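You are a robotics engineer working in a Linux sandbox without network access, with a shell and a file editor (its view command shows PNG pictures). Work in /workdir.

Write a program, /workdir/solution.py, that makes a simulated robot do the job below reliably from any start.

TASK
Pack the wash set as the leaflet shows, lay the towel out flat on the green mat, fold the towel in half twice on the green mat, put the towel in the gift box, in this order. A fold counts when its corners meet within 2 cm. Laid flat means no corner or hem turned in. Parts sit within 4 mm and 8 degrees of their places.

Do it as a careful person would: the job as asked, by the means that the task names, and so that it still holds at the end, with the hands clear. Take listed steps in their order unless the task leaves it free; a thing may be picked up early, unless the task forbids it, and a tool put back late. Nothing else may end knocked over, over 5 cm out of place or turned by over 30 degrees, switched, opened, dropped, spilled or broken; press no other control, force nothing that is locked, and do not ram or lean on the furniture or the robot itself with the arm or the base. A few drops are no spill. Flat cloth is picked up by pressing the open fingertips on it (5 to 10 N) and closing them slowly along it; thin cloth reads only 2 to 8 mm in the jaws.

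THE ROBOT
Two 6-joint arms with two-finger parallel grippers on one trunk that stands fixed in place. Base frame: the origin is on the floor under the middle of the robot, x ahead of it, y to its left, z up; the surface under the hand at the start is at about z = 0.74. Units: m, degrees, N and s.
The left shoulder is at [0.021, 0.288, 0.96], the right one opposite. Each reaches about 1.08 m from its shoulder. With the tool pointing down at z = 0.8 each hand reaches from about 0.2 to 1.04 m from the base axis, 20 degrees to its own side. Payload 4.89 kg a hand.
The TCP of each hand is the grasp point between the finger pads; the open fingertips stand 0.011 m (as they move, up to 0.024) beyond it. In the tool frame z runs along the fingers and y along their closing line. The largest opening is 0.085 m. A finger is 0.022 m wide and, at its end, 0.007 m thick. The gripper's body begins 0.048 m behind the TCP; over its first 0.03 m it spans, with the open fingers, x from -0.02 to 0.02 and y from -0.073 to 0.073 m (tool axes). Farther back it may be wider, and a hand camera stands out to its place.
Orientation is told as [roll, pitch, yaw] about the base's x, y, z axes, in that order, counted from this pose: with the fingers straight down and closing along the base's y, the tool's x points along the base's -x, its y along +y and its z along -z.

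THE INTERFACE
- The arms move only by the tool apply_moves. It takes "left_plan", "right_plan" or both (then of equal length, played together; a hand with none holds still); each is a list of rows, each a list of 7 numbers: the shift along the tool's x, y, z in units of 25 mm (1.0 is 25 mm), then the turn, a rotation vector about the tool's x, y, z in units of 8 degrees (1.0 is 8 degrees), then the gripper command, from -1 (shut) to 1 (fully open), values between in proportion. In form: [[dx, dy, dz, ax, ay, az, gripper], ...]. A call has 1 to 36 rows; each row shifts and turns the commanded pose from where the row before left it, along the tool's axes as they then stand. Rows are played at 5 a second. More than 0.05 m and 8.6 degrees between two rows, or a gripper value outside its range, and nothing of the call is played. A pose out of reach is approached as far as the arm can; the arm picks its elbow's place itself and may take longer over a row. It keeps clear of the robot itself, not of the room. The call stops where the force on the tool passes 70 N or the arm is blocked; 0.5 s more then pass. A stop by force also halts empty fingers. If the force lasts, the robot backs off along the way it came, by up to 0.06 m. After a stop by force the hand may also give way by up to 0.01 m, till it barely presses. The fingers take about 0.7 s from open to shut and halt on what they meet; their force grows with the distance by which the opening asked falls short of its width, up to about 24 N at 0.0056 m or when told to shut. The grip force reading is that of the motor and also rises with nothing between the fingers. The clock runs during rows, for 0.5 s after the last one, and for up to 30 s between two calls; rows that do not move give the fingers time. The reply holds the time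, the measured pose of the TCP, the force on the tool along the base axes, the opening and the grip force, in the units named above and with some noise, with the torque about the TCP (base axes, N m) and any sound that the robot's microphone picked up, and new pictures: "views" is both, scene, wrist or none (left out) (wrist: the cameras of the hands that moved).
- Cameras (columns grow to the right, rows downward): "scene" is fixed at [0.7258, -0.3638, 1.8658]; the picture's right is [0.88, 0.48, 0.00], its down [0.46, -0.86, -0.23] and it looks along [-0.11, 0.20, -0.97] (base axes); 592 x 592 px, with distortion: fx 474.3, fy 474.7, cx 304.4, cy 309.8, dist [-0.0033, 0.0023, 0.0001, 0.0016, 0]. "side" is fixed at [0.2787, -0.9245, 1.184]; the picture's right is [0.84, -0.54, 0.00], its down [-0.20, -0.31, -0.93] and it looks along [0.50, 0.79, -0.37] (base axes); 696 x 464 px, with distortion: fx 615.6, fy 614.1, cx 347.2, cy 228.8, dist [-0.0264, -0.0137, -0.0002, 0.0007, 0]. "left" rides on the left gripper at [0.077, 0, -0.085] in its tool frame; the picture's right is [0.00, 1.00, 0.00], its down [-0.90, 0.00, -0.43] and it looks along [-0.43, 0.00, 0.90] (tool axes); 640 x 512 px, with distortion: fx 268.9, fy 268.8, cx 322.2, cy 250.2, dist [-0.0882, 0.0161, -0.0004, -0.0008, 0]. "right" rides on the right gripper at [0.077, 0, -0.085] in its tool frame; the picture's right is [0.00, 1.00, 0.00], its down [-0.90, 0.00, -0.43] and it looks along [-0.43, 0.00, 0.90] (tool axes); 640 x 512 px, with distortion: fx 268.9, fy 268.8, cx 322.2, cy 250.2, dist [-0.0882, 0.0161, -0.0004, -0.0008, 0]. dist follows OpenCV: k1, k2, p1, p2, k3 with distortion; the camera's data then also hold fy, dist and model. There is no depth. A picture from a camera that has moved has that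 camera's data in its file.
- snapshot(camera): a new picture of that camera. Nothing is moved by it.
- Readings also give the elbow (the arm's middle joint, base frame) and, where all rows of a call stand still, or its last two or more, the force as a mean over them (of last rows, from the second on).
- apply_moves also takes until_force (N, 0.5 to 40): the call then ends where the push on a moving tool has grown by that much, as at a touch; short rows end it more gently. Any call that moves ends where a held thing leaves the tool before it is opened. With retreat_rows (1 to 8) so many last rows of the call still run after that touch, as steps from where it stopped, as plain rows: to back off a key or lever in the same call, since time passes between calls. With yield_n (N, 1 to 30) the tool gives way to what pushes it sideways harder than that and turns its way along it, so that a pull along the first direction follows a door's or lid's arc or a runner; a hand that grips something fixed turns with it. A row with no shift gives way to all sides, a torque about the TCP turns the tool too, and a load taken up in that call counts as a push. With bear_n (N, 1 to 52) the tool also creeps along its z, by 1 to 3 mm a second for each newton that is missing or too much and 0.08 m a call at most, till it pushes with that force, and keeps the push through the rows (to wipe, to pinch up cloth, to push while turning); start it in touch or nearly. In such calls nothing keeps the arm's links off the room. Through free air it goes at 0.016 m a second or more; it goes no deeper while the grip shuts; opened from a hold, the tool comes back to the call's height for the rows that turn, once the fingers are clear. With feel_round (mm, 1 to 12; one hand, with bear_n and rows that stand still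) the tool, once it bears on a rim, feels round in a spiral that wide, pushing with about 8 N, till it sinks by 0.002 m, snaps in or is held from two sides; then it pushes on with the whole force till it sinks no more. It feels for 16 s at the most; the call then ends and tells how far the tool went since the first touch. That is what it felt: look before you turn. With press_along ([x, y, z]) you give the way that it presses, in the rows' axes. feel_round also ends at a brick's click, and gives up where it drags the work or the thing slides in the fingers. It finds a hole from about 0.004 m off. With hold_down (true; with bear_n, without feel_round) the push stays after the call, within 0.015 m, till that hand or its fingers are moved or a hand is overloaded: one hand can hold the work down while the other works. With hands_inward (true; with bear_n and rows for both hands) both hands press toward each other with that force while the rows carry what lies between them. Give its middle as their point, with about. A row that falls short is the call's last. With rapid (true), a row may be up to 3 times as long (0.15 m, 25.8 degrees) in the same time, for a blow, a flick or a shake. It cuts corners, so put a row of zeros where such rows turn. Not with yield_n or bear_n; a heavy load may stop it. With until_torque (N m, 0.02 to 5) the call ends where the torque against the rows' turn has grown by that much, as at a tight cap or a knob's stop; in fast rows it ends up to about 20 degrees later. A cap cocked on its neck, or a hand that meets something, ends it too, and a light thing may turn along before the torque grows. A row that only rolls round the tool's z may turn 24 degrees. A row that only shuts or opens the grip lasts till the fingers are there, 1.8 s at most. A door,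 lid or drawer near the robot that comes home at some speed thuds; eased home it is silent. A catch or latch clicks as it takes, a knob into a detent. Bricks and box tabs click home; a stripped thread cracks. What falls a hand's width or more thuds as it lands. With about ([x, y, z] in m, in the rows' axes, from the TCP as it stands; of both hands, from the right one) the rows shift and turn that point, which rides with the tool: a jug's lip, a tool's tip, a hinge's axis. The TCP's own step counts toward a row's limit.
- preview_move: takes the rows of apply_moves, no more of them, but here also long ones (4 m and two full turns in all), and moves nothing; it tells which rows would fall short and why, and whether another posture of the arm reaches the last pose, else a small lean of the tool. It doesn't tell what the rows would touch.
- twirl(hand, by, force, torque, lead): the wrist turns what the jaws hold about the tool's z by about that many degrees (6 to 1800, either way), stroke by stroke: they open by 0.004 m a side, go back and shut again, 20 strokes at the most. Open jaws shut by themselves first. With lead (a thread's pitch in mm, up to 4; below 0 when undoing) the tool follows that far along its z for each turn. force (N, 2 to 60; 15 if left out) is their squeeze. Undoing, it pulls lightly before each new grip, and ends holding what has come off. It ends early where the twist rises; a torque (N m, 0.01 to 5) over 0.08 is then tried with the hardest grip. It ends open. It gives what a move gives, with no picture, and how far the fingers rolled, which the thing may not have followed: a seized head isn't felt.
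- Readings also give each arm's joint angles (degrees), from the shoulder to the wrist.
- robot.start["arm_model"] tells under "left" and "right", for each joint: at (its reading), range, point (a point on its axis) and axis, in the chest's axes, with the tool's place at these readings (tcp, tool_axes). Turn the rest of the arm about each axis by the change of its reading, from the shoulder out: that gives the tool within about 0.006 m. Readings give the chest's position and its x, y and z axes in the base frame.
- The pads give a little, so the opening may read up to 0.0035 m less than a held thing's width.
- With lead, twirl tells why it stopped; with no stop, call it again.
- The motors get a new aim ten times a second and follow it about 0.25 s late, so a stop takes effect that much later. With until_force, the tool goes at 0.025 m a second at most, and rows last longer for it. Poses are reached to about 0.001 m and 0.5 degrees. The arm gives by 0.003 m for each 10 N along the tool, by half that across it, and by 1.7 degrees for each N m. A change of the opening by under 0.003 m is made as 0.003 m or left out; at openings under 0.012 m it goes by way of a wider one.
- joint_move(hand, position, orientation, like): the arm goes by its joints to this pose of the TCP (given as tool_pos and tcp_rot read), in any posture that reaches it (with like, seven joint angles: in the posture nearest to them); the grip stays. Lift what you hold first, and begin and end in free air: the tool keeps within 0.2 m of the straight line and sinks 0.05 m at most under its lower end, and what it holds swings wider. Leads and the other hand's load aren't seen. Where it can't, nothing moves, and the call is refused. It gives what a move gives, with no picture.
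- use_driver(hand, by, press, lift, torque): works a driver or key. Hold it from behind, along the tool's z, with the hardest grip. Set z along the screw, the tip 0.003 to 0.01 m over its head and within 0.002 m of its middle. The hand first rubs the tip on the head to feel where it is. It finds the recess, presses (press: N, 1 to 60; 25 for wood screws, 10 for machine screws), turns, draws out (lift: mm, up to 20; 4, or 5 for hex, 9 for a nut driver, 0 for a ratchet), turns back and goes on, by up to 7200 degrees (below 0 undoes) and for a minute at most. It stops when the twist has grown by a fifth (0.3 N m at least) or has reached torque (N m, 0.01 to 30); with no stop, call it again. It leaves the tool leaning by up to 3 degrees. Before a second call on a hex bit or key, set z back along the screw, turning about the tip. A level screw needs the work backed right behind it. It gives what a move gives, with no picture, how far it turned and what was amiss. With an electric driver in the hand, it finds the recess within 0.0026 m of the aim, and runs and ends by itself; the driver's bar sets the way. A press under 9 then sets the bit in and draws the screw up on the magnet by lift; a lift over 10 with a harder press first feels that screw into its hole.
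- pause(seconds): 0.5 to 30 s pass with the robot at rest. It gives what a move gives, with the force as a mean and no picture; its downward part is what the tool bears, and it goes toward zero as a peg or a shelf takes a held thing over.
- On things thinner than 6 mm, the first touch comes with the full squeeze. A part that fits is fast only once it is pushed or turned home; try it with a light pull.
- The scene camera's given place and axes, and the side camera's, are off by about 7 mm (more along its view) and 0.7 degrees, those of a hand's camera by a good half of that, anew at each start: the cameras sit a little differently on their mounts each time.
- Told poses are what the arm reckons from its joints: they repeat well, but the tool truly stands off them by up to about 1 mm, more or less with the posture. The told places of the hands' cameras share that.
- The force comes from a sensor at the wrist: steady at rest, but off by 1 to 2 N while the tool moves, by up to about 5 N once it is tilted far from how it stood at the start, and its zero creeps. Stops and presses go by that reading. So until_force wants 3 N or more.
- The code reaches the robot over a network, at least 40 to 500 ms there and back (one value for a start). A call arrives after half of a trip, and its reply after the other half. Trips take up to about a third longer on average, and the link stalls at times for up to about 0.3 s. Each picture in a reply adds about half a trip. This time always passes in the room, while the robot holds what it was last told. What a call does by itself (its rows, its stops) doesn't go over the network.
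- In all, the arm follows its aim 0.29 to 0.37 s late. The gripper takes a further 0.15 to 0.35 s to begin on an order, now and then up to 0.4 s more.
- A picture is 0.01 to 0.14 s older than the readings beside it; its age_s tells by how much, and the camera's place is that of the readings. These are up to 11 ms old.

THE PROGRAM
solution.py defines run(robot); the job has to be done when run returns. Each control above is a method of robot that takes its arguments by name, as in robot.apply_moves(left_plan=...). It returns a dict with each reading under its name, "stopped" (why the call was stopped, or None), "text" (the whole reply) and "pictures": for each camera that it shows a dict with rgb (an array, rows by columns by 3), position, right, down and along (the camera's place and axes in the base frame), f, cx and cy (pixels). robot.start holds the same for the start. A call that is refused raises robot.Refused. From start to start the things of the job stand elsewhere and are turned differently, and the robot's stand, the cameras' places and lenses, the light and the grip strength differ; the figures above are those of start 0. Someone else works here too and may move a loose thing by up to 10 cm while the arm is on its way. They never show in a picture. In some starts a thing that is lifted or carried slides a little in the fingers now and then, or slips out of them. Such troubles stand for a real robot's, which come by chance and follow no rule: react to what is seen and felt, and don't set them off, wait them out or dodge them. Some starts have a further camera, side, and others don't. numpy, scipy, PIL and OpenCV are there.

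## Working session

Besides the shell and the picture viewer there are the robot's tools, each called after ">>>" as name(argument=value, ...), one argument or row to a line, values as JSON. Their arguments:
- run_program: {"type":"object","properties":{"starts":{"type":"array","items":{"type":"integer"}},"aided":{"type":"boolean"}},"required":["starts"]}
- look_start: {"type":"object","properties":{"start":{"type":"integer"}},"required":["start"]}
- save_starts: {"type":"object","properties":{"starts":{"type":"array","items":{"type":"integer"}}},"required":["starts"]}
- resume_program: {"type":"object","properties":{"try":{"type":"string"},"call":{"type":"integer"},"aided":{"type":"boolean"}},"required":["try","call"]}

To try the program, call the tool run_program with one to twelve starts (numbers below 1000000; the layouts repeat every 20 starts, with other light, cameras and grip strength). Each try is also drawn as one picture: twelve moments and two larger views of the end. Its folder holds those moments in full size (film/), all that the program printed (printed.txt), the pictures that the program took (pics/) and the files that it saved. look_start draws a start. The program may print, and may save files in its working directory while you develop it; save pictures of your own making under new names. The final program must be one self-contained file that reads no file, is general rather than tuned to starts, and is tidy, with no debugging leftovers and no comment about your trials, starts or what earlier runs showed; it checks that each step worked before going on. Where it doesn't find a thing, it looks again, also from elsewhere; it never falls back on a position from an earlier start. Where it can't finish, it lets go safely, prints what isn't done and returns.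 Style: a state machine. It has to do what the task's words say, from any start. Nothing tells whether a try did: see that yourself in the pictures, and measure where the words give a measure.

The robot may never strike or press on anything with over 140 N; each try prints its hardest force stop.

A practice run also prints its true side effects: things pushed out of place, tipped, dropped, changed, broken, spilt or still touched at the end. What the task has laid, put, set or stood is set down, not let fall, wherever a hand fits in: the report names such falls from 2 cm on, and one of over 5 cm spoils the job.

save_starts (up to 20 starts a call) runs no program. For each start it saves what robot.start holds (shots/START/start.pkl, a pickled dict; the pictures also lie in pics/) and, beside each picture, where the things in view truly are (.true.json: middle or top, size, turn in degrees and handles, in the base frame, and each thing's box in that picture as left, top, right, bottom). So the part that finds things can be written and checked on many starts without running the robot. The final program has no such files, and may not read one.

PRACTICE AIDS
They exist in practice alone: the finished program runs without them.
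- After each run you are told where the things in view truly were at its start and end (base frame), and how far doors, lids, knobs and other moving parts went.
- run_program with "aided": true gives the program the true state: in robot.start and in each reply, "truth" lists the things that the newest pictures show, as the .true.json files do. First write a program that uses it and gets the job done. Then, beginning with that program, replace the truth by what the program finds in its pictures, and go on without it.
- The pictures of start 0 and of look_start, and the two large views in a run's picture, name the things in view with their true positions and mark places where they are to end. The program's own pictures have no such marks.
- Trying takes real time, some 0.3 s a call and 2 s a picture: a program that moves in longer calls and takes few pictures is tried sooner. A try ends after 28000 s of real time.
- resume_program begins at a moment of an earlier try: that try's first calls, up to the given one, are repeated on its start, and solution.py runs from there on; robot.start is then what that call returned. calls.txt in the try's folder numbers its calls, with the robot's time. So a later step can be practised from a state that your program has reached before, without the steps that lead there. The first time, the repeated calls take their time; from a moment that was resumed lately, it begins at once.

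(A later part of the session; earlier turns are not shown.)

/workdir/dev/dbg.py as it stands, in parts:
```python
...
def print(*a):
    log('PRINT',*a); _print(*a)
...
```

```bash
cd /workdir; cmp solution.py dev/solution_clean_1350.py && echo "solution.py = tested file"; cat > dev/t93.py <<'E'
import numpy as np
# start: box middle at the start, end places (mug, shampoo, gel, paste, brush, soap, floss), yaws of the last four, towel corners
D={200:((825,-280),[894,-358,893,-422,818,-424,818,-341,818,-382,751,-356,750,-419],[91,-90,-90,90],[765,-287,758,-288,752,-290,750,-289]),
201:((775,-280),[844,-357,844,-421,767,-424,768,-341,767,-382,701,-356,701,-420],[-90,-90,90,-90],[698,-284,696,-285,709,-289,702,-279]),
202:((875,-230),[943,-308,944,-372,867,-374,867,-292,867,-332,800,-306,801,-370],[91,-90,-90,-90],[795,-234,795,-231,802,-233,807,-237]),
203:((725,-180),[792,-258,793,-323,717,-324,717,-242,717,-282,651,-257,651,-319],[90,-90,90,-90],[646,-184,645,-186,658,-189,651,-183]),
204:((875,-280),[943,-358,943,-422,868,-424,867,-341,868,-382,800,-356,801,-419],[90,-89,-90,90],[795,-279,797,-281,801,-282,811,-287]),
205:((875,-280),[943,-358,942,-422,868,-424,868,-341,867,-382,802,-355,801,-418],[90,-90,-90,-90],[797,-284,799,-287,807,-285,808,-285]),
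206:((925,-180),[993,-258,992,-322,918,-324,917,-241,917,-282,851,-255,850,-318],[-90,-90,90,90],[860,-181,858,-188,849,-189,846,-184]),
207:((825,-180),[893,-258,893,-323,817,-324,816,-242,817,-282,751,-256,750,-320],[90,-90,90,-90],[753,-189,753,-188,758,-188,766,-189]),
208:((925,-330),[993,-408,993,-472,918,-474,918,-390,917,-432,850,-406,852,-468],[-89,-90,-90,-90],[847,-336,845,-337,857,-339,858,-337]),
209:((825,-330),[893,-409,894,-472,817,-474,817,-390,818,-432,751,-407,751,-469],[-89,-90,-90,91],[744,-333,746,-336,753,-335,757,-335]),
210:((725,-380),[793,-458,793,-521,717,-524,717,-441,717,-482,651,-456,652,-518],[-90,-90,90,-90],[650,-387,646,-385,660,-388,655,-383]),
211:((925,-330),[992,-408,992,-472,917,-474,917,-391,917,-432,851,-406,850,-468],[-90,-90,90,-89],[859,-341,862,-336,847,-336,849,-339])}
P=np.array([68,-78,68,-142,-8,-144,-8,-61,-8,-102,-74,-76,-74,-139]).reshape(-1,2)
for s,(b,p,y,c) in D.items():
    c=np.reshape(c,(-1,2)); print(s,'items off max %.1f mm'%np.linalg.norm(np.reshape(p,(-1,2))-b-P,axis=1).max(),'yaw off',max(abs(abs(v)-90) for v in y),'corners %.1f mm'%np.linalg.norm(c[:,None]-c,axis=-1).max())
E
python3 dev/t93.py; head -12 runs/030_start200/calls.txt | cut -c1-200; ls runs/030_start200/pics | head -8; ls runs/030_start200; sed -n 1,200p dev/cam.py | head -50; grep -c . runs/030_start200/printed.txt
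```

```text
solution.py = tested file
200 items off max 1.0 mm yaw off 1 corners 15.1 mm
201 items off max 1.4 mm yaw off 0 corners 13.6 mm
202 items off max 1.0 mm yaw off 1 corners 13.4 mm
203 items off max 1.0 mm yaw off 0 corners 13.3 mm
204 items off max 1.0 mm yaw off 1 corners 17.9 mm
205 items off max 1.4 mm yaw off 0 corners 11.0 mm
206 items off max 1.4 mm yaw off 0 corners 14.3 mm
207 items off max 1.4 mm yaw off 0 corners 13.0 mm
208 items off max 1.4 mm yaw off 1 corners 13.0 mm
209 items off max 1.0 mm yaw off 1 corners 13.2 mm
210 items off max 1.4 mm yaw off 0 corners 14.3 mm
211 items off max 1.4 mm yaw off 1 corners 15.0 mm
1 4.3 s apply_moves
2 4.6 s snapshot
3 8.1 s apply_moves
4 8.4 s snapshot
5 11.2 s apply_moves
6 11.5 s snapshot
7 14.4 s apply_moves
8 14.8 s snapshot
9 18.7 s apply_moves
10 18.9 s snapshot
11 21.0 s apply_moves
12 21.2 s snapshot
000_left.json
000_left.png
000_right.json
000_right.png
000_scene.json
000_scene.png
000_side.json
000_side.png
calls.txt
film
film.png
pics
printed.txt
solution.py
import numpy as np,cv2,pickle,json
def proj(c,P):
    P=np.asarray(P,float); d=P-np.array(c['position'])
    x=d@np.array(c['right']);y=d@np.array(c['down']);z=d@np.array(c['along'])
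    x=x/z;y=y/z;k1,k2,p1,p2,k3=c['dist'];r2=x*x+y*y;q=1+k1*r2+k2*r2*r2+k3*r2**3
    return np.stack([c['f']*(x*q+2*p1*x*y+p2*(r2+2*x*x))+c['cx'],c['fy']*(y*q+p1*(r2+2*y*y)+2*p2*x*y)+c['cy']],-1)
def ortho(c,x0,x1,y0,y1,z,res):
    xs=np.arange(x1,x0,-res);ys=np.arange(y1,y0,-res)
    X,Y=np.meshgrid(xs,ys,indexing='ij')
    uv=proj(c,np.stack([X,Y,np.full_like(X,z)],-1)).astype(np.float32)
    return cv2.remap(c['rgb'],uv[...,0],uv[...,1],cv2.INTER_CUBIC)
def start(s): return pickle.load(open(f'/workdir/shots/{s}/start.pkl','rb'))
def loadpic(p):
    c=json.load(open(p+'.json')); c['rgb']=cv2.imread(p+'.png')[:,:,::-1].copy(); return c
def grid(ims,n):
    H=max(i.shape[0] for i in ims);W=max(i.shape[1] for i in ims)
    ims=[cv2.copyMakeBorder(i,0,H-i.shape[0],0,W-i.shape[1],0) for i in ims]
    while len(ims)%n: ims.append(np.zeros_like(ims[0]))
    return np.vstack([np.hstack(ims[i:i+n]) for i in range(0,len(ims),n)])
def save(n,im): cv2.imwrite('/workdir/v/'+n+'.png',np.ascontiguousarray(im[:,:,::-1]))
import glob,os,re
def pics(run,cam='*'): return [p[:-4] for p in sorted(glob.glob(f'/workdir/runs/{run}/pics/*_{cam}.png'))]
def label(im,t):
    im=np.ascontiguousarray(im); cv2.putText(im,str(t),(4,18),0,.6,(255,255,255),2); return im
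1
```

View /workdir/runs/030_start200/film.png

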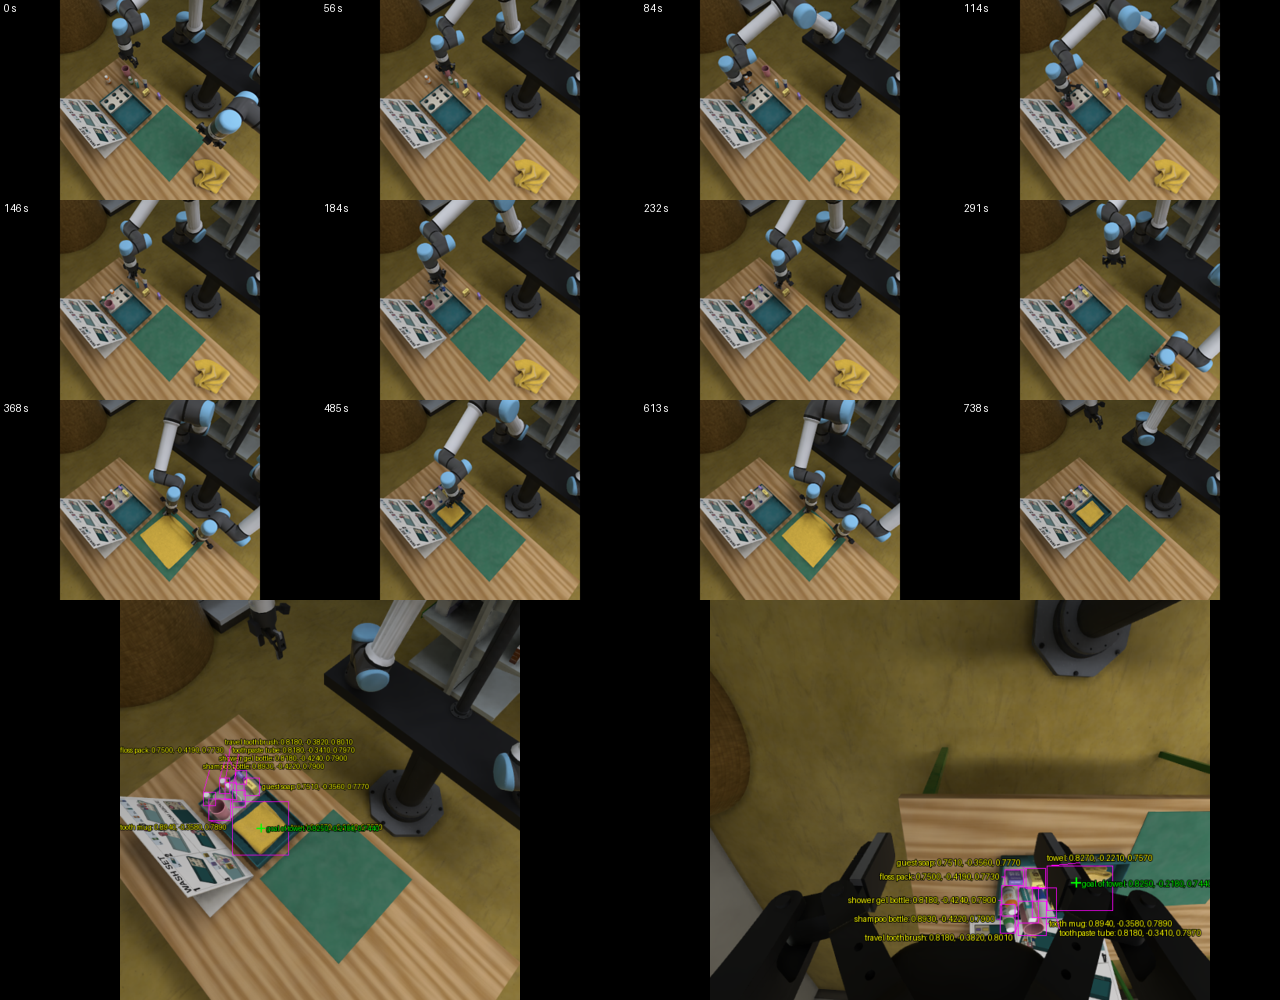

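```bash
cd /workdir; ls; cmp solution.py dev/solution_clean_1350.py && echo same; wc -l solution.py; ls runs 2>/dev/null | tail -5; cat dev/cam.py
```

```text
dev
pics
runs
shots
solution.py
src
start0
v
same
1824 solution.py
030_start207
030_start208
030_start209
030_start210
030_start211
import numpy as np,cv2,pickle,json
def proj(c,P):
    P=np.asarray(P,float); d=P-np.array(c['position'])
    x=d@np.array(c['right']);y=d@np.array(c['down']);z=d@np.array(c['along'])
    x=x/z;y=y/z;k1,k2,p1,p2,k3=c['dist'];r2=x*x+y*y;q=1+k1*r2+k2*r2*r2+k3*r2**3
    return np.stack([c['f']*(x*q+2*p1*x*y+p2*(r2+2*x*x))+c['cx'],c['fy']*(y*q+p1*(r2+2*y*y)+2*p2*x*y)+c['cy']],-1)
def ortho(c,x0,x1,y0,y1,z,res):
    xs=np.arange(x1,x0,-res);ys=np.arange(y1,y0,-res)
    X,Y=np.meshgrid(xs,ys,indexing='ij')
    uv=proj(c,np.stack([X,Y,np.full_like(X,z)],-1)).astype(np.float32)
    return cv2.remap(c['rgb'],uv[...,0],uv[...,1],cv2.INTER_CUBIC)
def start(s): return pickle.load(open(f'/workdir/shots/{s}/start.pkl','rb'))
def loadpic(p):
    c=json.load(open(p+'.json')); c['rgb']=cv2.imread(p+'.png')[:,:,::-1].copy(); return c
def grid(ims,n):
    H=max(i.shape[0] for i in ims);W=max(i.shape[1] for i in ims)
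    ims=[cv2.copyMakeBorder(i,0,H-i.shape[0],0,W-i.shape[1],0) for i in ims]
    while len(ims)%n: ims.append(np.zeros_like(ims[0]))
    return np.vstack([np.hstack(ims[i:i+n]) for i in range(0,len(ims),n)])
def save(n,im): cv2.imwrite('/workdir/v/'+n+'.png',np.ascontiguousarray(im[:,:,::-1]))
import glob,os,re
def pics(run,cam='*'): return [p[:-4] for p in sorted(glob.glob(f'/workdir/runs/{run}/pics/*_{cam}.png'))]
def label(im,t):
    im=np.ascontiguousarray(im); cv2.putText(im,str(t),(4,18),0,.6,(255,255,255),2); return im
```

```bash
cd /workdir; cat solution.py | sed -n 1,620p
```

```text
"""Pack the wash set, lay the towel flat, fold it twice and put it in the gift box.

Lengths are in metres and angles in degrees, in the robot's base frame. A pose is a pair of a
position and a rotation matrix; a pose on the table is an array (x, y, yaw).
"""
import itertools
import math
from dataclasses import dataclass

import cv2
import numpy as np
from scipy.ndimage import (distance_transform_edt, gaussian_filter, gaussian_filter1d, map_coordinates,
                           maximum_filter, maximum_filter1d, minimum_filter, minimum_filter1d)
from scipy.optimize import least_squares
from scipy.spatial.transform import Rotation

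TABLE = 0.74
UP = np.array([0.0, 0.0, 1.0])
HANDS = ('left', 'right')
SIDE = {'left': 1, 'right': -1}
SHOULDER = {hand: np.array([0.06, 0.42 * SIDE[hand], 0.96]) for hand in HANDS}
OPEN = 0.085


class Failed(Exception):
    """A step of the job cannot be finished."""


# ---------------------------------------------------------------- geometry

def unit(v):
    return np.asarray(v, float) / np.linalg.norm(v)


def wrap(angle, period=360.0):
    return (angle + period / 2) % period - period / 2


def heading(v):
    return math.degrees(math.atan2(v[1], v[0]))


def direction(angle):
    return np.array([math.cos(math.radians(angle)), math.sin(math.radians(angle))])


def left_of(v):
    return np.array([-v[1], v[0]])


def at_height(xy, z):
    xy = np.asarray(xy, float)[..., :2]
    return np.concatenate([xy, np.broadcast_to(z, xy.shape[:-1])[..., None]], axis=-1)


def turn(axis, angle):
    return Rotation.from_rotvec(np.asarray(axis, float) * angle, degrees=True).as_matrix()


def rotation_vector(R):
    return Rotation.from_matrix(R).as_rotvec(degrees=True)


def compose(outer, inner):
    return outer[0] + outer[1] @ inner[0], outer[1] @ inner[1]


def inverse(pose):
    return -pose[0] @ pose[1], pose[1].T


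def to_base(place, points):
    """Base coordinates of points that are given relative to a pose on the table."""
    u = direction(place[2])
    return np.asarray(points) @ np.array([u, left_of(u)]) + place[:2]


def to_local(place, points):
    u = direction(place[2])
    return (np.asarray(points)[..., :2] - place[:2]) @ np.array([u, left_of(u)]).T


def orientation(rpy):
    return Rotation.from_euler('xyz', rpy, degrees=True).as_matrix() @ np.diag([-1.0, 1.0, -1.0])


def tool(yaw=0.0, tilt=0.0):
    """Fingers down; a positive tilt points them away from the camera's side."""
    return orientation([0.0, -tilt, yaw])


def tip_reach(width):
    """How far the fingertips stand beyond the TCP at this opening."""
    return math.sqrt(0.0575 ** 2 - (width / 2 - 0.0057) ** 2) - 0.033


def tcp_for(tip, R, width):
    return np.asarray(tip, float) - R[:, 2] * tip_reach(width)


def finger_points(width):
    """Points on the outside of both fingers and their linkage, from the tips, in tool axes."""
    w = width / 2
    profile = ((0.0, 0.011, w + 0.007), (0.014, 0.011, w + 0.008), (0.028, 0.011, w + 0.01),
               (0.037, 0.014, w + 0.017), (0.046, 0.02, w + 0.031), (0.06, 0.02, max(w + 0.031, 0.045)),
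               (0.085, 0.02, max(w + 0.031, 0.064)))
    return np.array([(x, side * y, -back) for back, half, outer in profile for side in (-1, 1)
                     for x in (-half, 0, half) for y in (outer, (outer + w) / 2, w + 1e-4)])


def finger_hulls(pose, width):
    points = finger_points(width)
    back = -points[:, 2]
    clouds = [points[(points[:, 1] * side > 0) & (back > near) & (back < far)]
              for side in (-1, 1) for near, far in ((-1, 0.03), (0.02, 0.04), (0.03, 0.07), (0.05, 1))]
    return [pose[0] + (cloud + UP * tip_reach(width)) @ pose[1].T for cloud in clouds + [points[back > 0.07]]]


def within_reach(hand, tcp, R, limit=0.803):
    """Whether upper arm and forearm span the way to this pose without being fully stretched."""
    side = SIDE[hand]
    wrist = np.asarray(tcp) - 0.242 * R[:, 2] - SHOULDER[hand]
    azimuth = heading(wrist) + side * math.degrees(math.asin(min(1.0, 0.134 / np.hypot(*wrist[:2]))))
    across = at_height(left_of(direction(azimuth)), 0.0)
    return np.linalg.norm(wrist - 0.1 * unit(np.cross(R[:, 2], across)) + side * 0.134 * across) < limit


# ---------------------------------------------------------------- cameras

class View:
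    """A picture with its camera; `mount` corrects the told place (shift, turn; camera axes)."""

    def __init__(self, picture, mount=np.zeros(6)):
        self.picture = picture
        self.rgb = picture['rgb']
        self.hidden = np.zeros(self.rgb.shape[:2], np.uint8)
        told = np.array([picture['right'], picture['down'], picture['along']], float).T
        self.position = np.array(picture['position']) + told @ mount[:3]
        self.axes = told @ Rotation.from_rotvec(mount[3:]).as_matrix()
        self.focal = np.array([picture['f'], picture.get('fy', picture['f'])])
        self.centre = np.array([picture['cx'], picture['cy']])
        self.dist = np.array(picture.get('dist', [0.0] * 5), float)

    def remounted(self, mount):
        view = View(self.picture, mount)
        view.hidden = self.hidden
        return view

    def silhouette(self, clouds, grow):
        """Where in the picture the convex hulls of these clouds of points are."""
        mask = np.zeros_like(self.hidden)
        for cloud in clouds:
            pixels = np.clip(self.project(cloud), -2000, 2000)
            cv2.fillConvexPoly(mask, cv2.convexHull(np.round(pixels).astype(np.int32)), 1)
        return cv2.dilate(mask, np.ones((2 * grow + 1,) * 2, np.uint8))

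    def hide(self, clouds, grow):
        self.hidden = self.hidden | self.silhouette(clouds, grow)

    def distort(self, xy):
        k1, k2, p1, p2, k3 = self.dist
        x, y = xy[..., 0], xy[..., 1]
        r2 = np.minimum(x * x + y * y, 4.0)
        gain = 1 + r2 * (k1 + r2 * (k2 + r2 * k3))
        return np.stack([x * gain + 2 * p1 * x * y + p2 * (r2 + 2 * x * x),
                         y * gain + 2 * p2 * x * y + p1 * (r2 + 2 * y * y)], axis=-1)

    def project(self, points):
        local = (points - self.position) @ self.axes
        return self.distort(local[..., :2] / np.maximum(local[..., 2:], 1e-4)) * self.focal + self.centre

    def on_plane(self, pixels, z):
        """Where the rays through these pixels meet the level plane at height z."""
        seen = (np.asarray(pixels, float) - self.centre) / self.focal
        xy = seen
        for _ in range(10):
            xy = xy + seen - self.distort(xy)
        rays = at_height(xy, 1.0) @ self.axes.T
        return self.position[:2] + rays[..., :2] * (z - self.position[2]) / rays[..., 2:]

    def shows(self, pixels):
        """Which of these pixels lie in the picture with nothing known in front of them."""
        inside = ((pixels > 2) & (pixels < np.array(self.rgb.shape[1::-1]) - 3)).all(axis=-1)
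        return inside & (self.sample(self.hidden, pixels) == 0)

    def sample(self, image, pixels):
        """The image's values at an array of pixels, zero outside the picture."""
        grid = pixels.astype(np.float32).reshape(-1, pixels.shape[-2], 2)
        values = cv2.remap(image, grid, None, cv2.INTER_LINEAR)
        return values.reshape(pixels.shape[:-1] + image.shape[2:])

    def plan(self, image, grid, z):
        """The image as seen from straight above, on a grid of (x, y) at height z."""
        return self.sample(image, self.project(at_height(grid, z)))


def grid_round(centre, half, cell):
    xs, ys = (c + np.arange(-round(h / cell), round(h / cell) + 1) * cell for c, h in zip(centre, half))
    return np.stack(np.meshgrid(xs, ys, indexing='ij'), axis=-1)


# ---------------------------------------------------------------- arms

def step(left=None, right=None, speed=0.2, rows=1):
    """One leg of a move. Each hand takes (position, rotation, opening); None keeps a value."""
    return {'left': left, 'right': right, 'speed': speed, 'rows': rows}


def grip_command(width):
    return float(np.clip(2 * width / OPEN - 1, -1, 1))


def steadied(asked, measured):
    """The best guess of the commanded pose; an arm that has arrived stands a little off it."""
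    shift, spin = measured[0] - asked[0], rotation_vector(asked[1].T @ measured[1])
    if np.linalg.norm(shift) > 0.0018 or np.linalg.norm(spin) > 0.8:
        return measured
    return asked[0] + 0.3 * shift, asked[1] @ turn(spin, 0.3)


class Arms:
    """Moves the hands through poses in the base frame and keeps the newest readings."""

    def __init__(self, robot):
        self.robot = robot
        self.reading = robot.start
        self.aim = {hand: self.pose(hand) for hand in HANDS}
        self.opening = {hand: OPEN for hand in HANDS}
        self.mount = {camera: np.zeros(6) for camera in (*HANDS, 'scene')}

    def pose(self, hand):
        return np.array(self.reading[hand + '_tool_pos']), orientation(self.reading[hand + '_tcp_rot'])

    def gap(self, hand):
        return self.reading[hand + '_finger_gap']

    def push(self, hands):
        """The mean reading of the force with which these hands push along their fingers."""
        return float(np.mean([-self.pose(hand)[1][:, 2] @ self.reading[hand + '_force'] for hand in hands]))

    def arrived(self, targets, slack=0.006):
        """Whether the hands stand at these targets; a call ends unannounced at a row that is out of reach."""
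        return all(np.linalg.norm(self.pose(hand)[0] - target[0]) < slack for hand, target in targets.items())

    def look(self, camera):
        view = View(self.robot.snapshot(camera=camera)['pictures'][camera], self.mount[camera])
        if camera in HANDS:
            view.hide(finger_hulls(self.pose(camera), self.gap(camera)), 3)
        return view

    def play(self, plans, **options):
        """Plays rows; True if they ran to their end."""
        for first in range(0, len(next(iter(plans.values()))), 36):
            rows = {hand + '_plan': np.array(plan[first:first + 36]).tolist() for hand, plan in plans.items()}
            self.reading = self.robot.apply_moves(**rows, **options)
            if self.reading['stopped']:
                break
        self.aim.update({hand: self.pose(hand) for hand in plans})
        return not self.reading['stopped']

    def move(self, *steps, **options):
        hands = [hand for hand in HANDS if any(leg[hand] for leg in steps)]
        now = {hand: (*self.aim[hand], self.opening[hand]) for hand in hands}
        plans = {hand: [] for hand in hands}
        for leg in steps:
            goal = {hand: [old if new is None else new for old, new in zip(now[hand], leg[hand] or now[hand])]
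                    for hand in hands}
            shift = {hand: np.asarray(goal[hand][0], float) - now[hand][0] for hand in hands}
            spin = {hand: rotation_vector(now[hand][1].T @ goal[hand][1]) for hand in hands}
            count = math.ceil(max([leg['rows']] + [np.linalg.norm(v) * 5 / leg['speed'] for v in shift.values()]
                                  + [np.linalg.norm(v) / 8.4 for v in spin.values()]))
            for hand in hands:
                widths = np.linspace(now[hand][2], goal[hand][2], count + 1)[1:]
                for i, width in enumerate(widths):
                    R = now[hand][1] @ turn(spin[hand], i / count)
                    plans[hand].append([*(R.T @ shift[hand] / count / 0.025), *(spin[hand] / count / 8),
                                        grip_command(width)])
            now = goal
        finished = self.play(plans, **options)
        for hand in hands:
            p, R, self.opening[hand] = now[hand]
            self.aim[hand] = steadied((np.asarray(p, float), R), self.pose(hand))
        return finished

    def go(self, hand, *targets, speed=0.2, **options):
        return self.move(*[step(**{hand: target}, speed=speed) for target in targets], **options)

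    def shift(self, hand, *shifts, **options):
        return self.go(hand, *[(p, None, None) for p in self.aim[hand][0] + np.cumsum(shifts, axis=0)], **options)

    def rise(self, hand, z, speed=0.15):
        if self.aim[hand][0][2] < z:
            self.go(hand, (at_height(self.aim[hand][0], z), None, None), speed=speed)

    def grip(self, hand, width):
        return self.move(step(**{hand: (None, None, width)}), step(**{hand: (None, None, width)}, rows=2))


# ---------------------------------------------------------------- box, mat and camera mounts

BOX_HALF = np.array([0.11, 0.17])
BOX_FLOOR = TABLE + 0.004
BOX_RIM = TABLE + 0.04
INSERT_TOP = TABLE + 0.026
MAT_HALF = np.array([0.185, 0.19])
MAT_TOP = TABLE + 0.002

# The leaflet's plan from above: each pocket's middle in the box, and its radius or half sides.
POCKETS = {
    'mug': ((0.068, -0.078), (0.0262,)),
    'shampoo': ((0.068, -0.142), (0.01655,)),
    'toothpaste': ((-0.008, -0.061), (0.01305,)),
    'toothbrush': ((-0.008, -0.102), (0.0086, 0.0106)),
    'shower gel': ((-0.008, -0.144), (0.01655,)),
    'soap': ((-0.074, -0.076), (0.0123, 0.0263)),
    'floss': ((-0.074, -0.139), (0.0093, 0.0193)),
}


def rim(centre, half, count):
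    """Points on a circle or a rectangle, with their outward normals."""
    if len(half) == 1:
        normals = np.array([direction(360 * i / count) for i in range(count)])
        return centre + normals * half[0], normals
    normals = np.repeat([[1.0, 0.0], [0.0, 1.0], [-1.0, 0.0], [0.0, -1.0]], count // 4, axis=0)
    along = np.tile(np.linspace(-0.75, 0.75, count // 4), 4)[:, None]
    return centre + (normals + along * normals[:, ::-1]) * half, normals


def within(points, centre, half):
    if len(half) == 1:
        return np.linalg.norm(points - centre, axis=-1) < half[0]
    return (abs(points - centre) < half).all(axis=-1)


def redness(rgb):
    rgb = rgb.astype(np.float32)
    return rgb[..., 0] - rgb[..., 1]


def lightness(rgb):
    return rgb.astype(np.float32).mean(axis=-1)


def box_colours(points):
    picture = np.empty(points.shape[:-1] + (3,), np.float32)
    picture[:] = (140, 105, 65)
    picture[within(points, (0, 0), BOX_HALF)] = (25, 75, 80)
    picture[within(points, (0, -0.1045), (0.106, 0.0615))] = (170, 160, 140)
    for pocket in POCKETS.values():
        picture[within(points, *pocket)] = (40, 60, 60)
    return picture


def mat_colours(points):
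    return np.where(within(points, (0, 0), MAT_HALF)[..., None], (45, 100, 70), (140, 105, 65)).astype(np.float32)


@dataclass
class Mark:
    """A flat thing of known outline; `contrast` rises along the outline's normals."""
    height: float
    half: np.ndarray
    colours: callable
    contrast: callable
    points: np.ndarray
    normals: np.ndarray


def insert_mark(names):
    points, normals = zip(*[rim(*POCKETS[name], 28) for name in names])
    return Mark(INSERT_TOP, BOX_HALF, box_colours, lightness, np.vstack(points), np.vstack(normals))


MAT = Mark(MAT_TOP, MAT_HALF, mat_colours, redness, *rim((0, 0), MAT_HALF, 120))
BOX = Mark(BOX_RIM, BOX_HALF, box_colours, redness, *rim((0, 0), BOX_HALF, 120))


def search_mark(view, mark, centre=(0.8, -0.05), half=(0.45, 0.8), cell=0.003):
    """The rough pose of a mark in one picture, and how well it matches there (up to 1)."""
    grid = grid_round(centre, half, cell)
    above = view.plan(view.rgb, grid, mark.height).astype(np.float32)
    patch = grid_round((0, 0), mark.half + 0.015, cell)
    best = (None, -1.0)
    for yaw in range(-24, 25, 2):
        match = cv2.matchTemplate(above, mark.colours(to_local(np.array([0, 0, yaw]), patch)), cv2.TM_CCOEFF_NORMED)
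        _, score, _, (col, row) = cv2.minMaxLoc(match)
        if score > best[1]:
            best = (np.array([*(grid[row, col] - patch[0, 0]), yaw]), score)
    return best


def find_edges(view, mark, place, reach):
    """Pixels at which the mark's outline is seen, and which of its points they belong to."""
    offsets = np.linspace(-reach, reach, 41)
    lines = to_base(place, mark.points[:, None] + mark.normals[:, None] * offsets[:, None])
    pixels = view.project(at_height(lines, mark.height))
    profile = map_coordinates(mark.contrast(view.rgb), [pixels[..., 1], pixels[..., 0]], order=3)
    slope = gaussian_filter1d(profile, 0.0006 / (offsets[1] - offsets[0]), axis=1, order=1, mode='nearest')
    peak = slope.argmax(axis=1)
    good = view.shows(pixels).all(axis=1) & (peak > 1) & (peak < 39) & (profile[:, -1] > profile[:, 0] + 12)
    return pixels[good, peak[good]], good


def fit_mark(views, mark, place, reaches, calibrate=False):
    """Fits the mark's pose, and if asked the camera's mount, to the outline in these views.

    Returns pose, mount and the share of the outline in sight that agrees with them.
    """
    def seen(x):
        return [view.remounted(x[3:] / 1000) for view in views] if calibrate else views

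    def pose(x):
        return place + x[:3] * (0.001, 0.001, 0.3)

    def misfit(x):
        gaps = [((to_local(pose(x), view.on_plane(pixels, mark.height)) - mark.points[good])
                 * mark.normals[good]).sum(axis=1) for view, (pixels, good) in zip(seen(x), edges)]
        return np.concatenate([1000 * np.concatenate(gaps), (0.02, 0.02, 0.02 if calibrate else 0.2) * x[:3], 0.1 * x[3:]])

    x = np.zeros(9 if calibrate else 3)
    for reach in reaches:
        edges = [find_edges(view, mark, pose(x), reach) for view in seen(x)]
        x = least_squares(misfit, x, loss='cauchy', f_scale=150 * reach).x
    agreeing = (abs(misfit(x)[:-len(x)]) < 300 * reaches[-1]).sum()
    outline = at_height(to_base(pose(x), mark.points), mark.height)
    in_sight = sum(view.shows(view.project(outline)[None]).sum() for view in seen(x))
    return pose(x), x[3:] / 1000, agreeing / max(in_sight, 8)


# ---------------------------------------------------------------- the wash set

@dataclass
class Item:
    """A part of the wash set, standing on its foot with its long side along x."""
    pieces: tuple     # convex pieces, each a stack of rings (height, half length, half thickness)
    squareness: int   # exponent of the rings' superellipse: 2 is round
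    bands: tuple      # (from height, to height, colour) on its sides
    lid: str          # colour seen from above
    grips: tuple      # (jaws' angle to the long side or None for any, width, fingertips' height)

    @property
    def height(self):
        return self.pieces[-1][-1][0]

    @property
    def rings(self):
        return np.array([ring for piece in self.pieces for ring in piece])

    @property
    def is_round(self):
        return self.grips[0][0] is None

    def girth(self, z):
        """Half length and half thickness at this height."""
        return np.array([np.interp(z, self.rings[:, 0], self.rings[:, k]) for k in (1, 2)])

    def ring(self, z, half_x, half_y, count=40):
        u = np.array([direction(360 * i / count) for i in range(count)])
        u /= (abs(u) ** self.squareness).sum(axis=1, keepdims=True) ** (1 / self.squareness)
        return at_height(u * (half_x, half_y), z)


def bottle(colour):
    body = ((0, 0.015, 0.015), (0.002, 0.016, 0.016), (0.069, 0.016, 0.016), (0.075, 0.013, 0.013))
    cap = ((0.078, 0.0108, 0.0108), (0.092, 0.0108, 0.0108))
    bands = ((0.006, 0.018, colour), (0.026, 0.056, 'white'), (0.067, 0.075, colour), (0.08, 0.09, 'white'))
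    return Item((body, cap), 2, bands, 'white', ((None, 0.032, 0.046), (None, 0.0216, 0.079)))


ITEMS = {
    'shampoo': bottle('green'),
    'mug': Item((((0, 0.0238, 0.0238), (0.003, 0.025, 0.025), (0.09, 0.029, 0.029)),), 2,
                ((0.01, 0.088, 'pink'),), 'pink', ((None, 0.058, 0.066),)),
    'shower gel': bottle('orange'),
    'toothpaste': Item((((0, 0.0122, 0.0122), (0.025, 0.0125, 0.0125), (0.06, 0.0145, 0.0086),
                         (0.106, 0.018, 0.0008)),), 2, ((0.004, 0.05, 'blue'), (0.062, 0.1, 'white')), None,
                       ((90, 0.009, 0.082),)),
    'toothbrush': Item((((0, 0.0097, 0.008), (0.113, 0.0097, 0.008), (0.115, 0.009, 0.0073)),), 6,
                       ((0.004, 0.08, 'teal'), (0.09, 0.113, 'white')), 'white',
                       ((90, 0.016, 0.085), (0, 0.02, 0.085))),
    'floss': Item((((0, 0.0183, 0.0084), (0.058, 0.0183, 0.0084)),), 100, ((0.02, 0.056, 'purple'),), 'purple',
                  ((0, 0.037, 0.036), (90, 0.017, 0.04))),
    'soap': Item((((0, 0.0253, 0.0115), (0.066, 0.0253, 0.0115)),), 100, ((0.018, 0.064, 'yellow'),), 'yellow',
                 ((0, 0.051, 0.044), (90, 0.023, 0.046))),
}
LEAFLET_STEPS = (('shampoo', 'mug'), ('shower gel', 'toothbrush', 'toothpaste'), ('floss', 'soap'))
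JAW_PLAY = 0.011
CAMERA_POINTS = np.array([(x, y, -0.098) for x in (-0.04, 0.04, 0.07, 0.1) for y in (-0.03, 0, 0.03)])


def upright(place, foot=TABLE):
    return at_height(place, foot), turn(UP, place[2])


def stands(pose):
    return pose[1][2, 2] > 0.5


def place_of(pose):
    return np.array([*pose[0][:2], heading(pose[1][:, 0])])


def body_of(item, pose):
    return [pose[0] + np.vstack([item.ring(*ring) for ring in piece]) @ pose[1].T for piece in item.pieces]


def seat(box, name):
    """The item's pose in its pocket; long sides run along the box."""
    return upright([*to_base(box, POCKETS[name][0]), box[2] - 90], BOX_FLOOR)


def clearance(points, others, box=None):
    """The least room that these points have, on their way straight down, from items and the box's walls."""
    room = 0.02
    if box is not None:
        outward = (abs(to_local(box, points)) - BOX_HALF).max(axis=1)
        beside = outward if outward.mean() > 0 else -outward - 0.004
        room = min(room, np.maximum(beside, points[:, 2] - BOX_RIM + 0.005).min())
    for name, (foot, axes) in others.items():
        item = ITEMS[name]
        rings = item.rings
        local = (np.maximum(points, (-math.inf, -math.inf, foot[2])) - foot) @ axes
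        half = np.stack([np.interp(local[:, 2], rings[:, 0], np.maximum.accumulate(rings[::-1, k])[::-1])
                         for k in (1, 2)], axis=1)
        radius = half.min(axis=1) * (item.squareness == 2)
        outside = abs(local[:, :2]) - half + radius[:, None]
        beside = np.linalg.norm(np.maximum(outside, 0), axis=1) + np.minimum(outside.max(axis=1), 0) - radius
        room = min(room, np.maximum(beside, abs(local[:, 2] - item.height / 2) - item.height / 2).min())
    return room


@dataclass
class Grasp:
    """How an item is taken and put: the hand's tilt and its yaw at both ends."""
    width: float
    height: float
    tilt: float
    pick_yaw: float = 0.0
    put_yaw: float = 0.0

    def hand_pose(self, foot, yaw):
        R = tool(yaw, self.tilt)
        pads = foot + UP * (self.height + 0.01)
        return tcp_for(pads + 0.01 * R[:, 2], R, self.width), R

    def cost(self, foot, yaw, others, lift, box=None):
        p, R = self.hand_pose(foot, yaw)
        if abs(yaw) > 140 or not within_reach('right', p + lift * UP, R):
            return math.inf
        points = np.vstack([finger_points(self.width + JAW_PLAY), CAMERA_POINTS]) + UP * tip_reach(self.width)
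        room = clearance(p + points @ R.T, others, box)
        return 1000 * max(0.005 - room, 0) + 100 * max(0.012 - room, 0) + abs(yaw) / 200


def plan_grasp(name, pose, goal, loose, packed):
    """The grip that leaves most room to the neighbours, both on the table and in the box."""
    yaw_now, yaw_goal = place_of(pose)[2], place_of(goal)[2]
    best = (math.inf, None)
    for rank, (angle, width, height) in enumerate(ITEMS[name].grips):
        if angle is None:
            pairs = [(range(-120, 121, 10), range(-90, 91, 10))]
        else:
            flips = (0,) if name == 'toothbrush' else (0, 180)
            pairs = [([yaw], [wrap(yaw + wrap(yaw_goal - yaw_now, 180) + flip) for flip in flips])
                     for yaw in (wrap(yaw_now + angle + 90), wrap(yaw_now + angle - 90))]
        for tilt in range(0, 31, 5):
            grasp = Grasp(width, height, tilt)
            for pick_yaws, put_yaws in pairs:
                pick = min((grasp.cost(pose[0], yaw, loose, 0.13), yaw) for yaw in pick_yaws)
                put = min((grasp.cost(goal[0], yaw, packed, 0.065), yaw) for yaw in put_yaws)
                cost = pick[0] + put[0] + rank + tilt / 5
                if cost < best[0]:
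                    best = (cost, Grasp(width, height, tilt, pick[1], put[1]))
    return best[1]


def lying_grasp(item, pose, along, yaw, tilt):
    """The grip across a lying item, so far from its foot, and the point on the ground under the pads."""
    level = abs(pose[1][2, :2]).argmin()
    width = 2 * max(item.girth(along + beside)[level] for beside in (-0.011, 0, 0.011))
    radius = item.girth(item.height / 2)[1 - level]
    lean = math.radians(abs(tilt))
    height = max(radius - 0.008, 0.003 + 0.011 * math.sin(lean) - 0.01 * (1 - math.cos(lean)))
    return Grasp(width, height, tilt, yaw), pose[0] + along * pose[1][:, 2] - radius * UP


def plan_lying_grasps(item, pose, others, box):
    """Cost, grip and ground point of the best grip at each place along a lying item; the cheapest first."""
    yaws = [wrap(heading(pose[1][:, 2]) + flip) for flip in (0, 180)]
    plans = []
    for along in np.arange(0.008, item.height, 0.008):
        options = [lying_grasp(item, pose, along, yaw, tilt) for yaw in yaws for tilt in range(-30, 31, 15)]
        costs = [grasp.cost(ground, grasp.pick_yaw, others, 0.13, box) + abs(grasp.tilt) / 30
                 + 20 * abs(along - 0.45 * item.height) for grasp, ground in options]
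        plans.append((min(costs), *options[np.argmin(costs)]))
    return sorted((plan for plan in plans if plan[0] < math.inf), key=lambda plan: plan[0])


# ---------------------------------------------------------------- seeing the wash set

def outline_of(item, pose, view):
    """Points (in the item's axes) on its silhouette and top rim, with their normals in the picture."""
    p, R = pose
    covered = np.zeros_like(view.hidden)
    top = item.ring(*item.rings[-1])
    eye = (view.position - p) @ R
    facing = (np.cross(np.roll(top, -1, axis=0) - top, UP) * (eye - top)).sum(axis=1) > 0
    points, normals = [], []
    for piece in item.pieces[::-1]:
        cloud = np.vstack([item.ring(*ring) for ring in piece])
        hull = cloud[cv2.convexHull(view.project(p + cloud @ R.T).astype(np.float32), returnPoints=False)[:, 0]]
        edges = list(zip(hull, np.roll(hull, -1, axis=0)))
        if not points and item.lid in ('white', 'yellow', 'purple') and eye[2] > item.height:
            edges += list(zip(top[facing], np.roll(top, -1, axis=0)[facing]))
        a, b = np.array(edges).transpose(1, 0, 2)
        span = view.project(p + b @ R.T) - view.project(p + a @ R.T)
        length = np.linalg.norm(span, axis=1) + 1e-9
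        ends = np.cumsum(length)
        run = np.arange(0.5, ends[-1], max(1.0, ends[-1] / 130))
```

```bash
cd /workdir; ls runs/030_start205; for s in 200 201 202 203 204 205 206 207 208 209 210 211; do echo == $s; cat runs/030_start$s/printed.txt | head -20; done
```

```text
calls.txt
film
film.png
pics
printed.txt
solution.py
== 200
The wash set and the folded towel are in the gift box.
== 201
The wash set and the folded towel are in the gift box.
== 202
The wash set and the folded towel are in the gift box.
== 203
The wash set and the folded towel are in the gift box.
== 204
The wash set and the folded towel are in the gift box.
== 205
The wash set and the folded towel are in the gift box.
== 206
The wash set and the folded towel are in the gift box.
== 207
The wash set and the folded towel are in the gift box.
== 208
The wash set and the folded towel are in the gift box.
== 209
The wash set and the folded towel are in the gift box.
== 210
The wash set and the folded towel are in the gift box.
== 211
The wash set and the folded towel are in the gift box.
```

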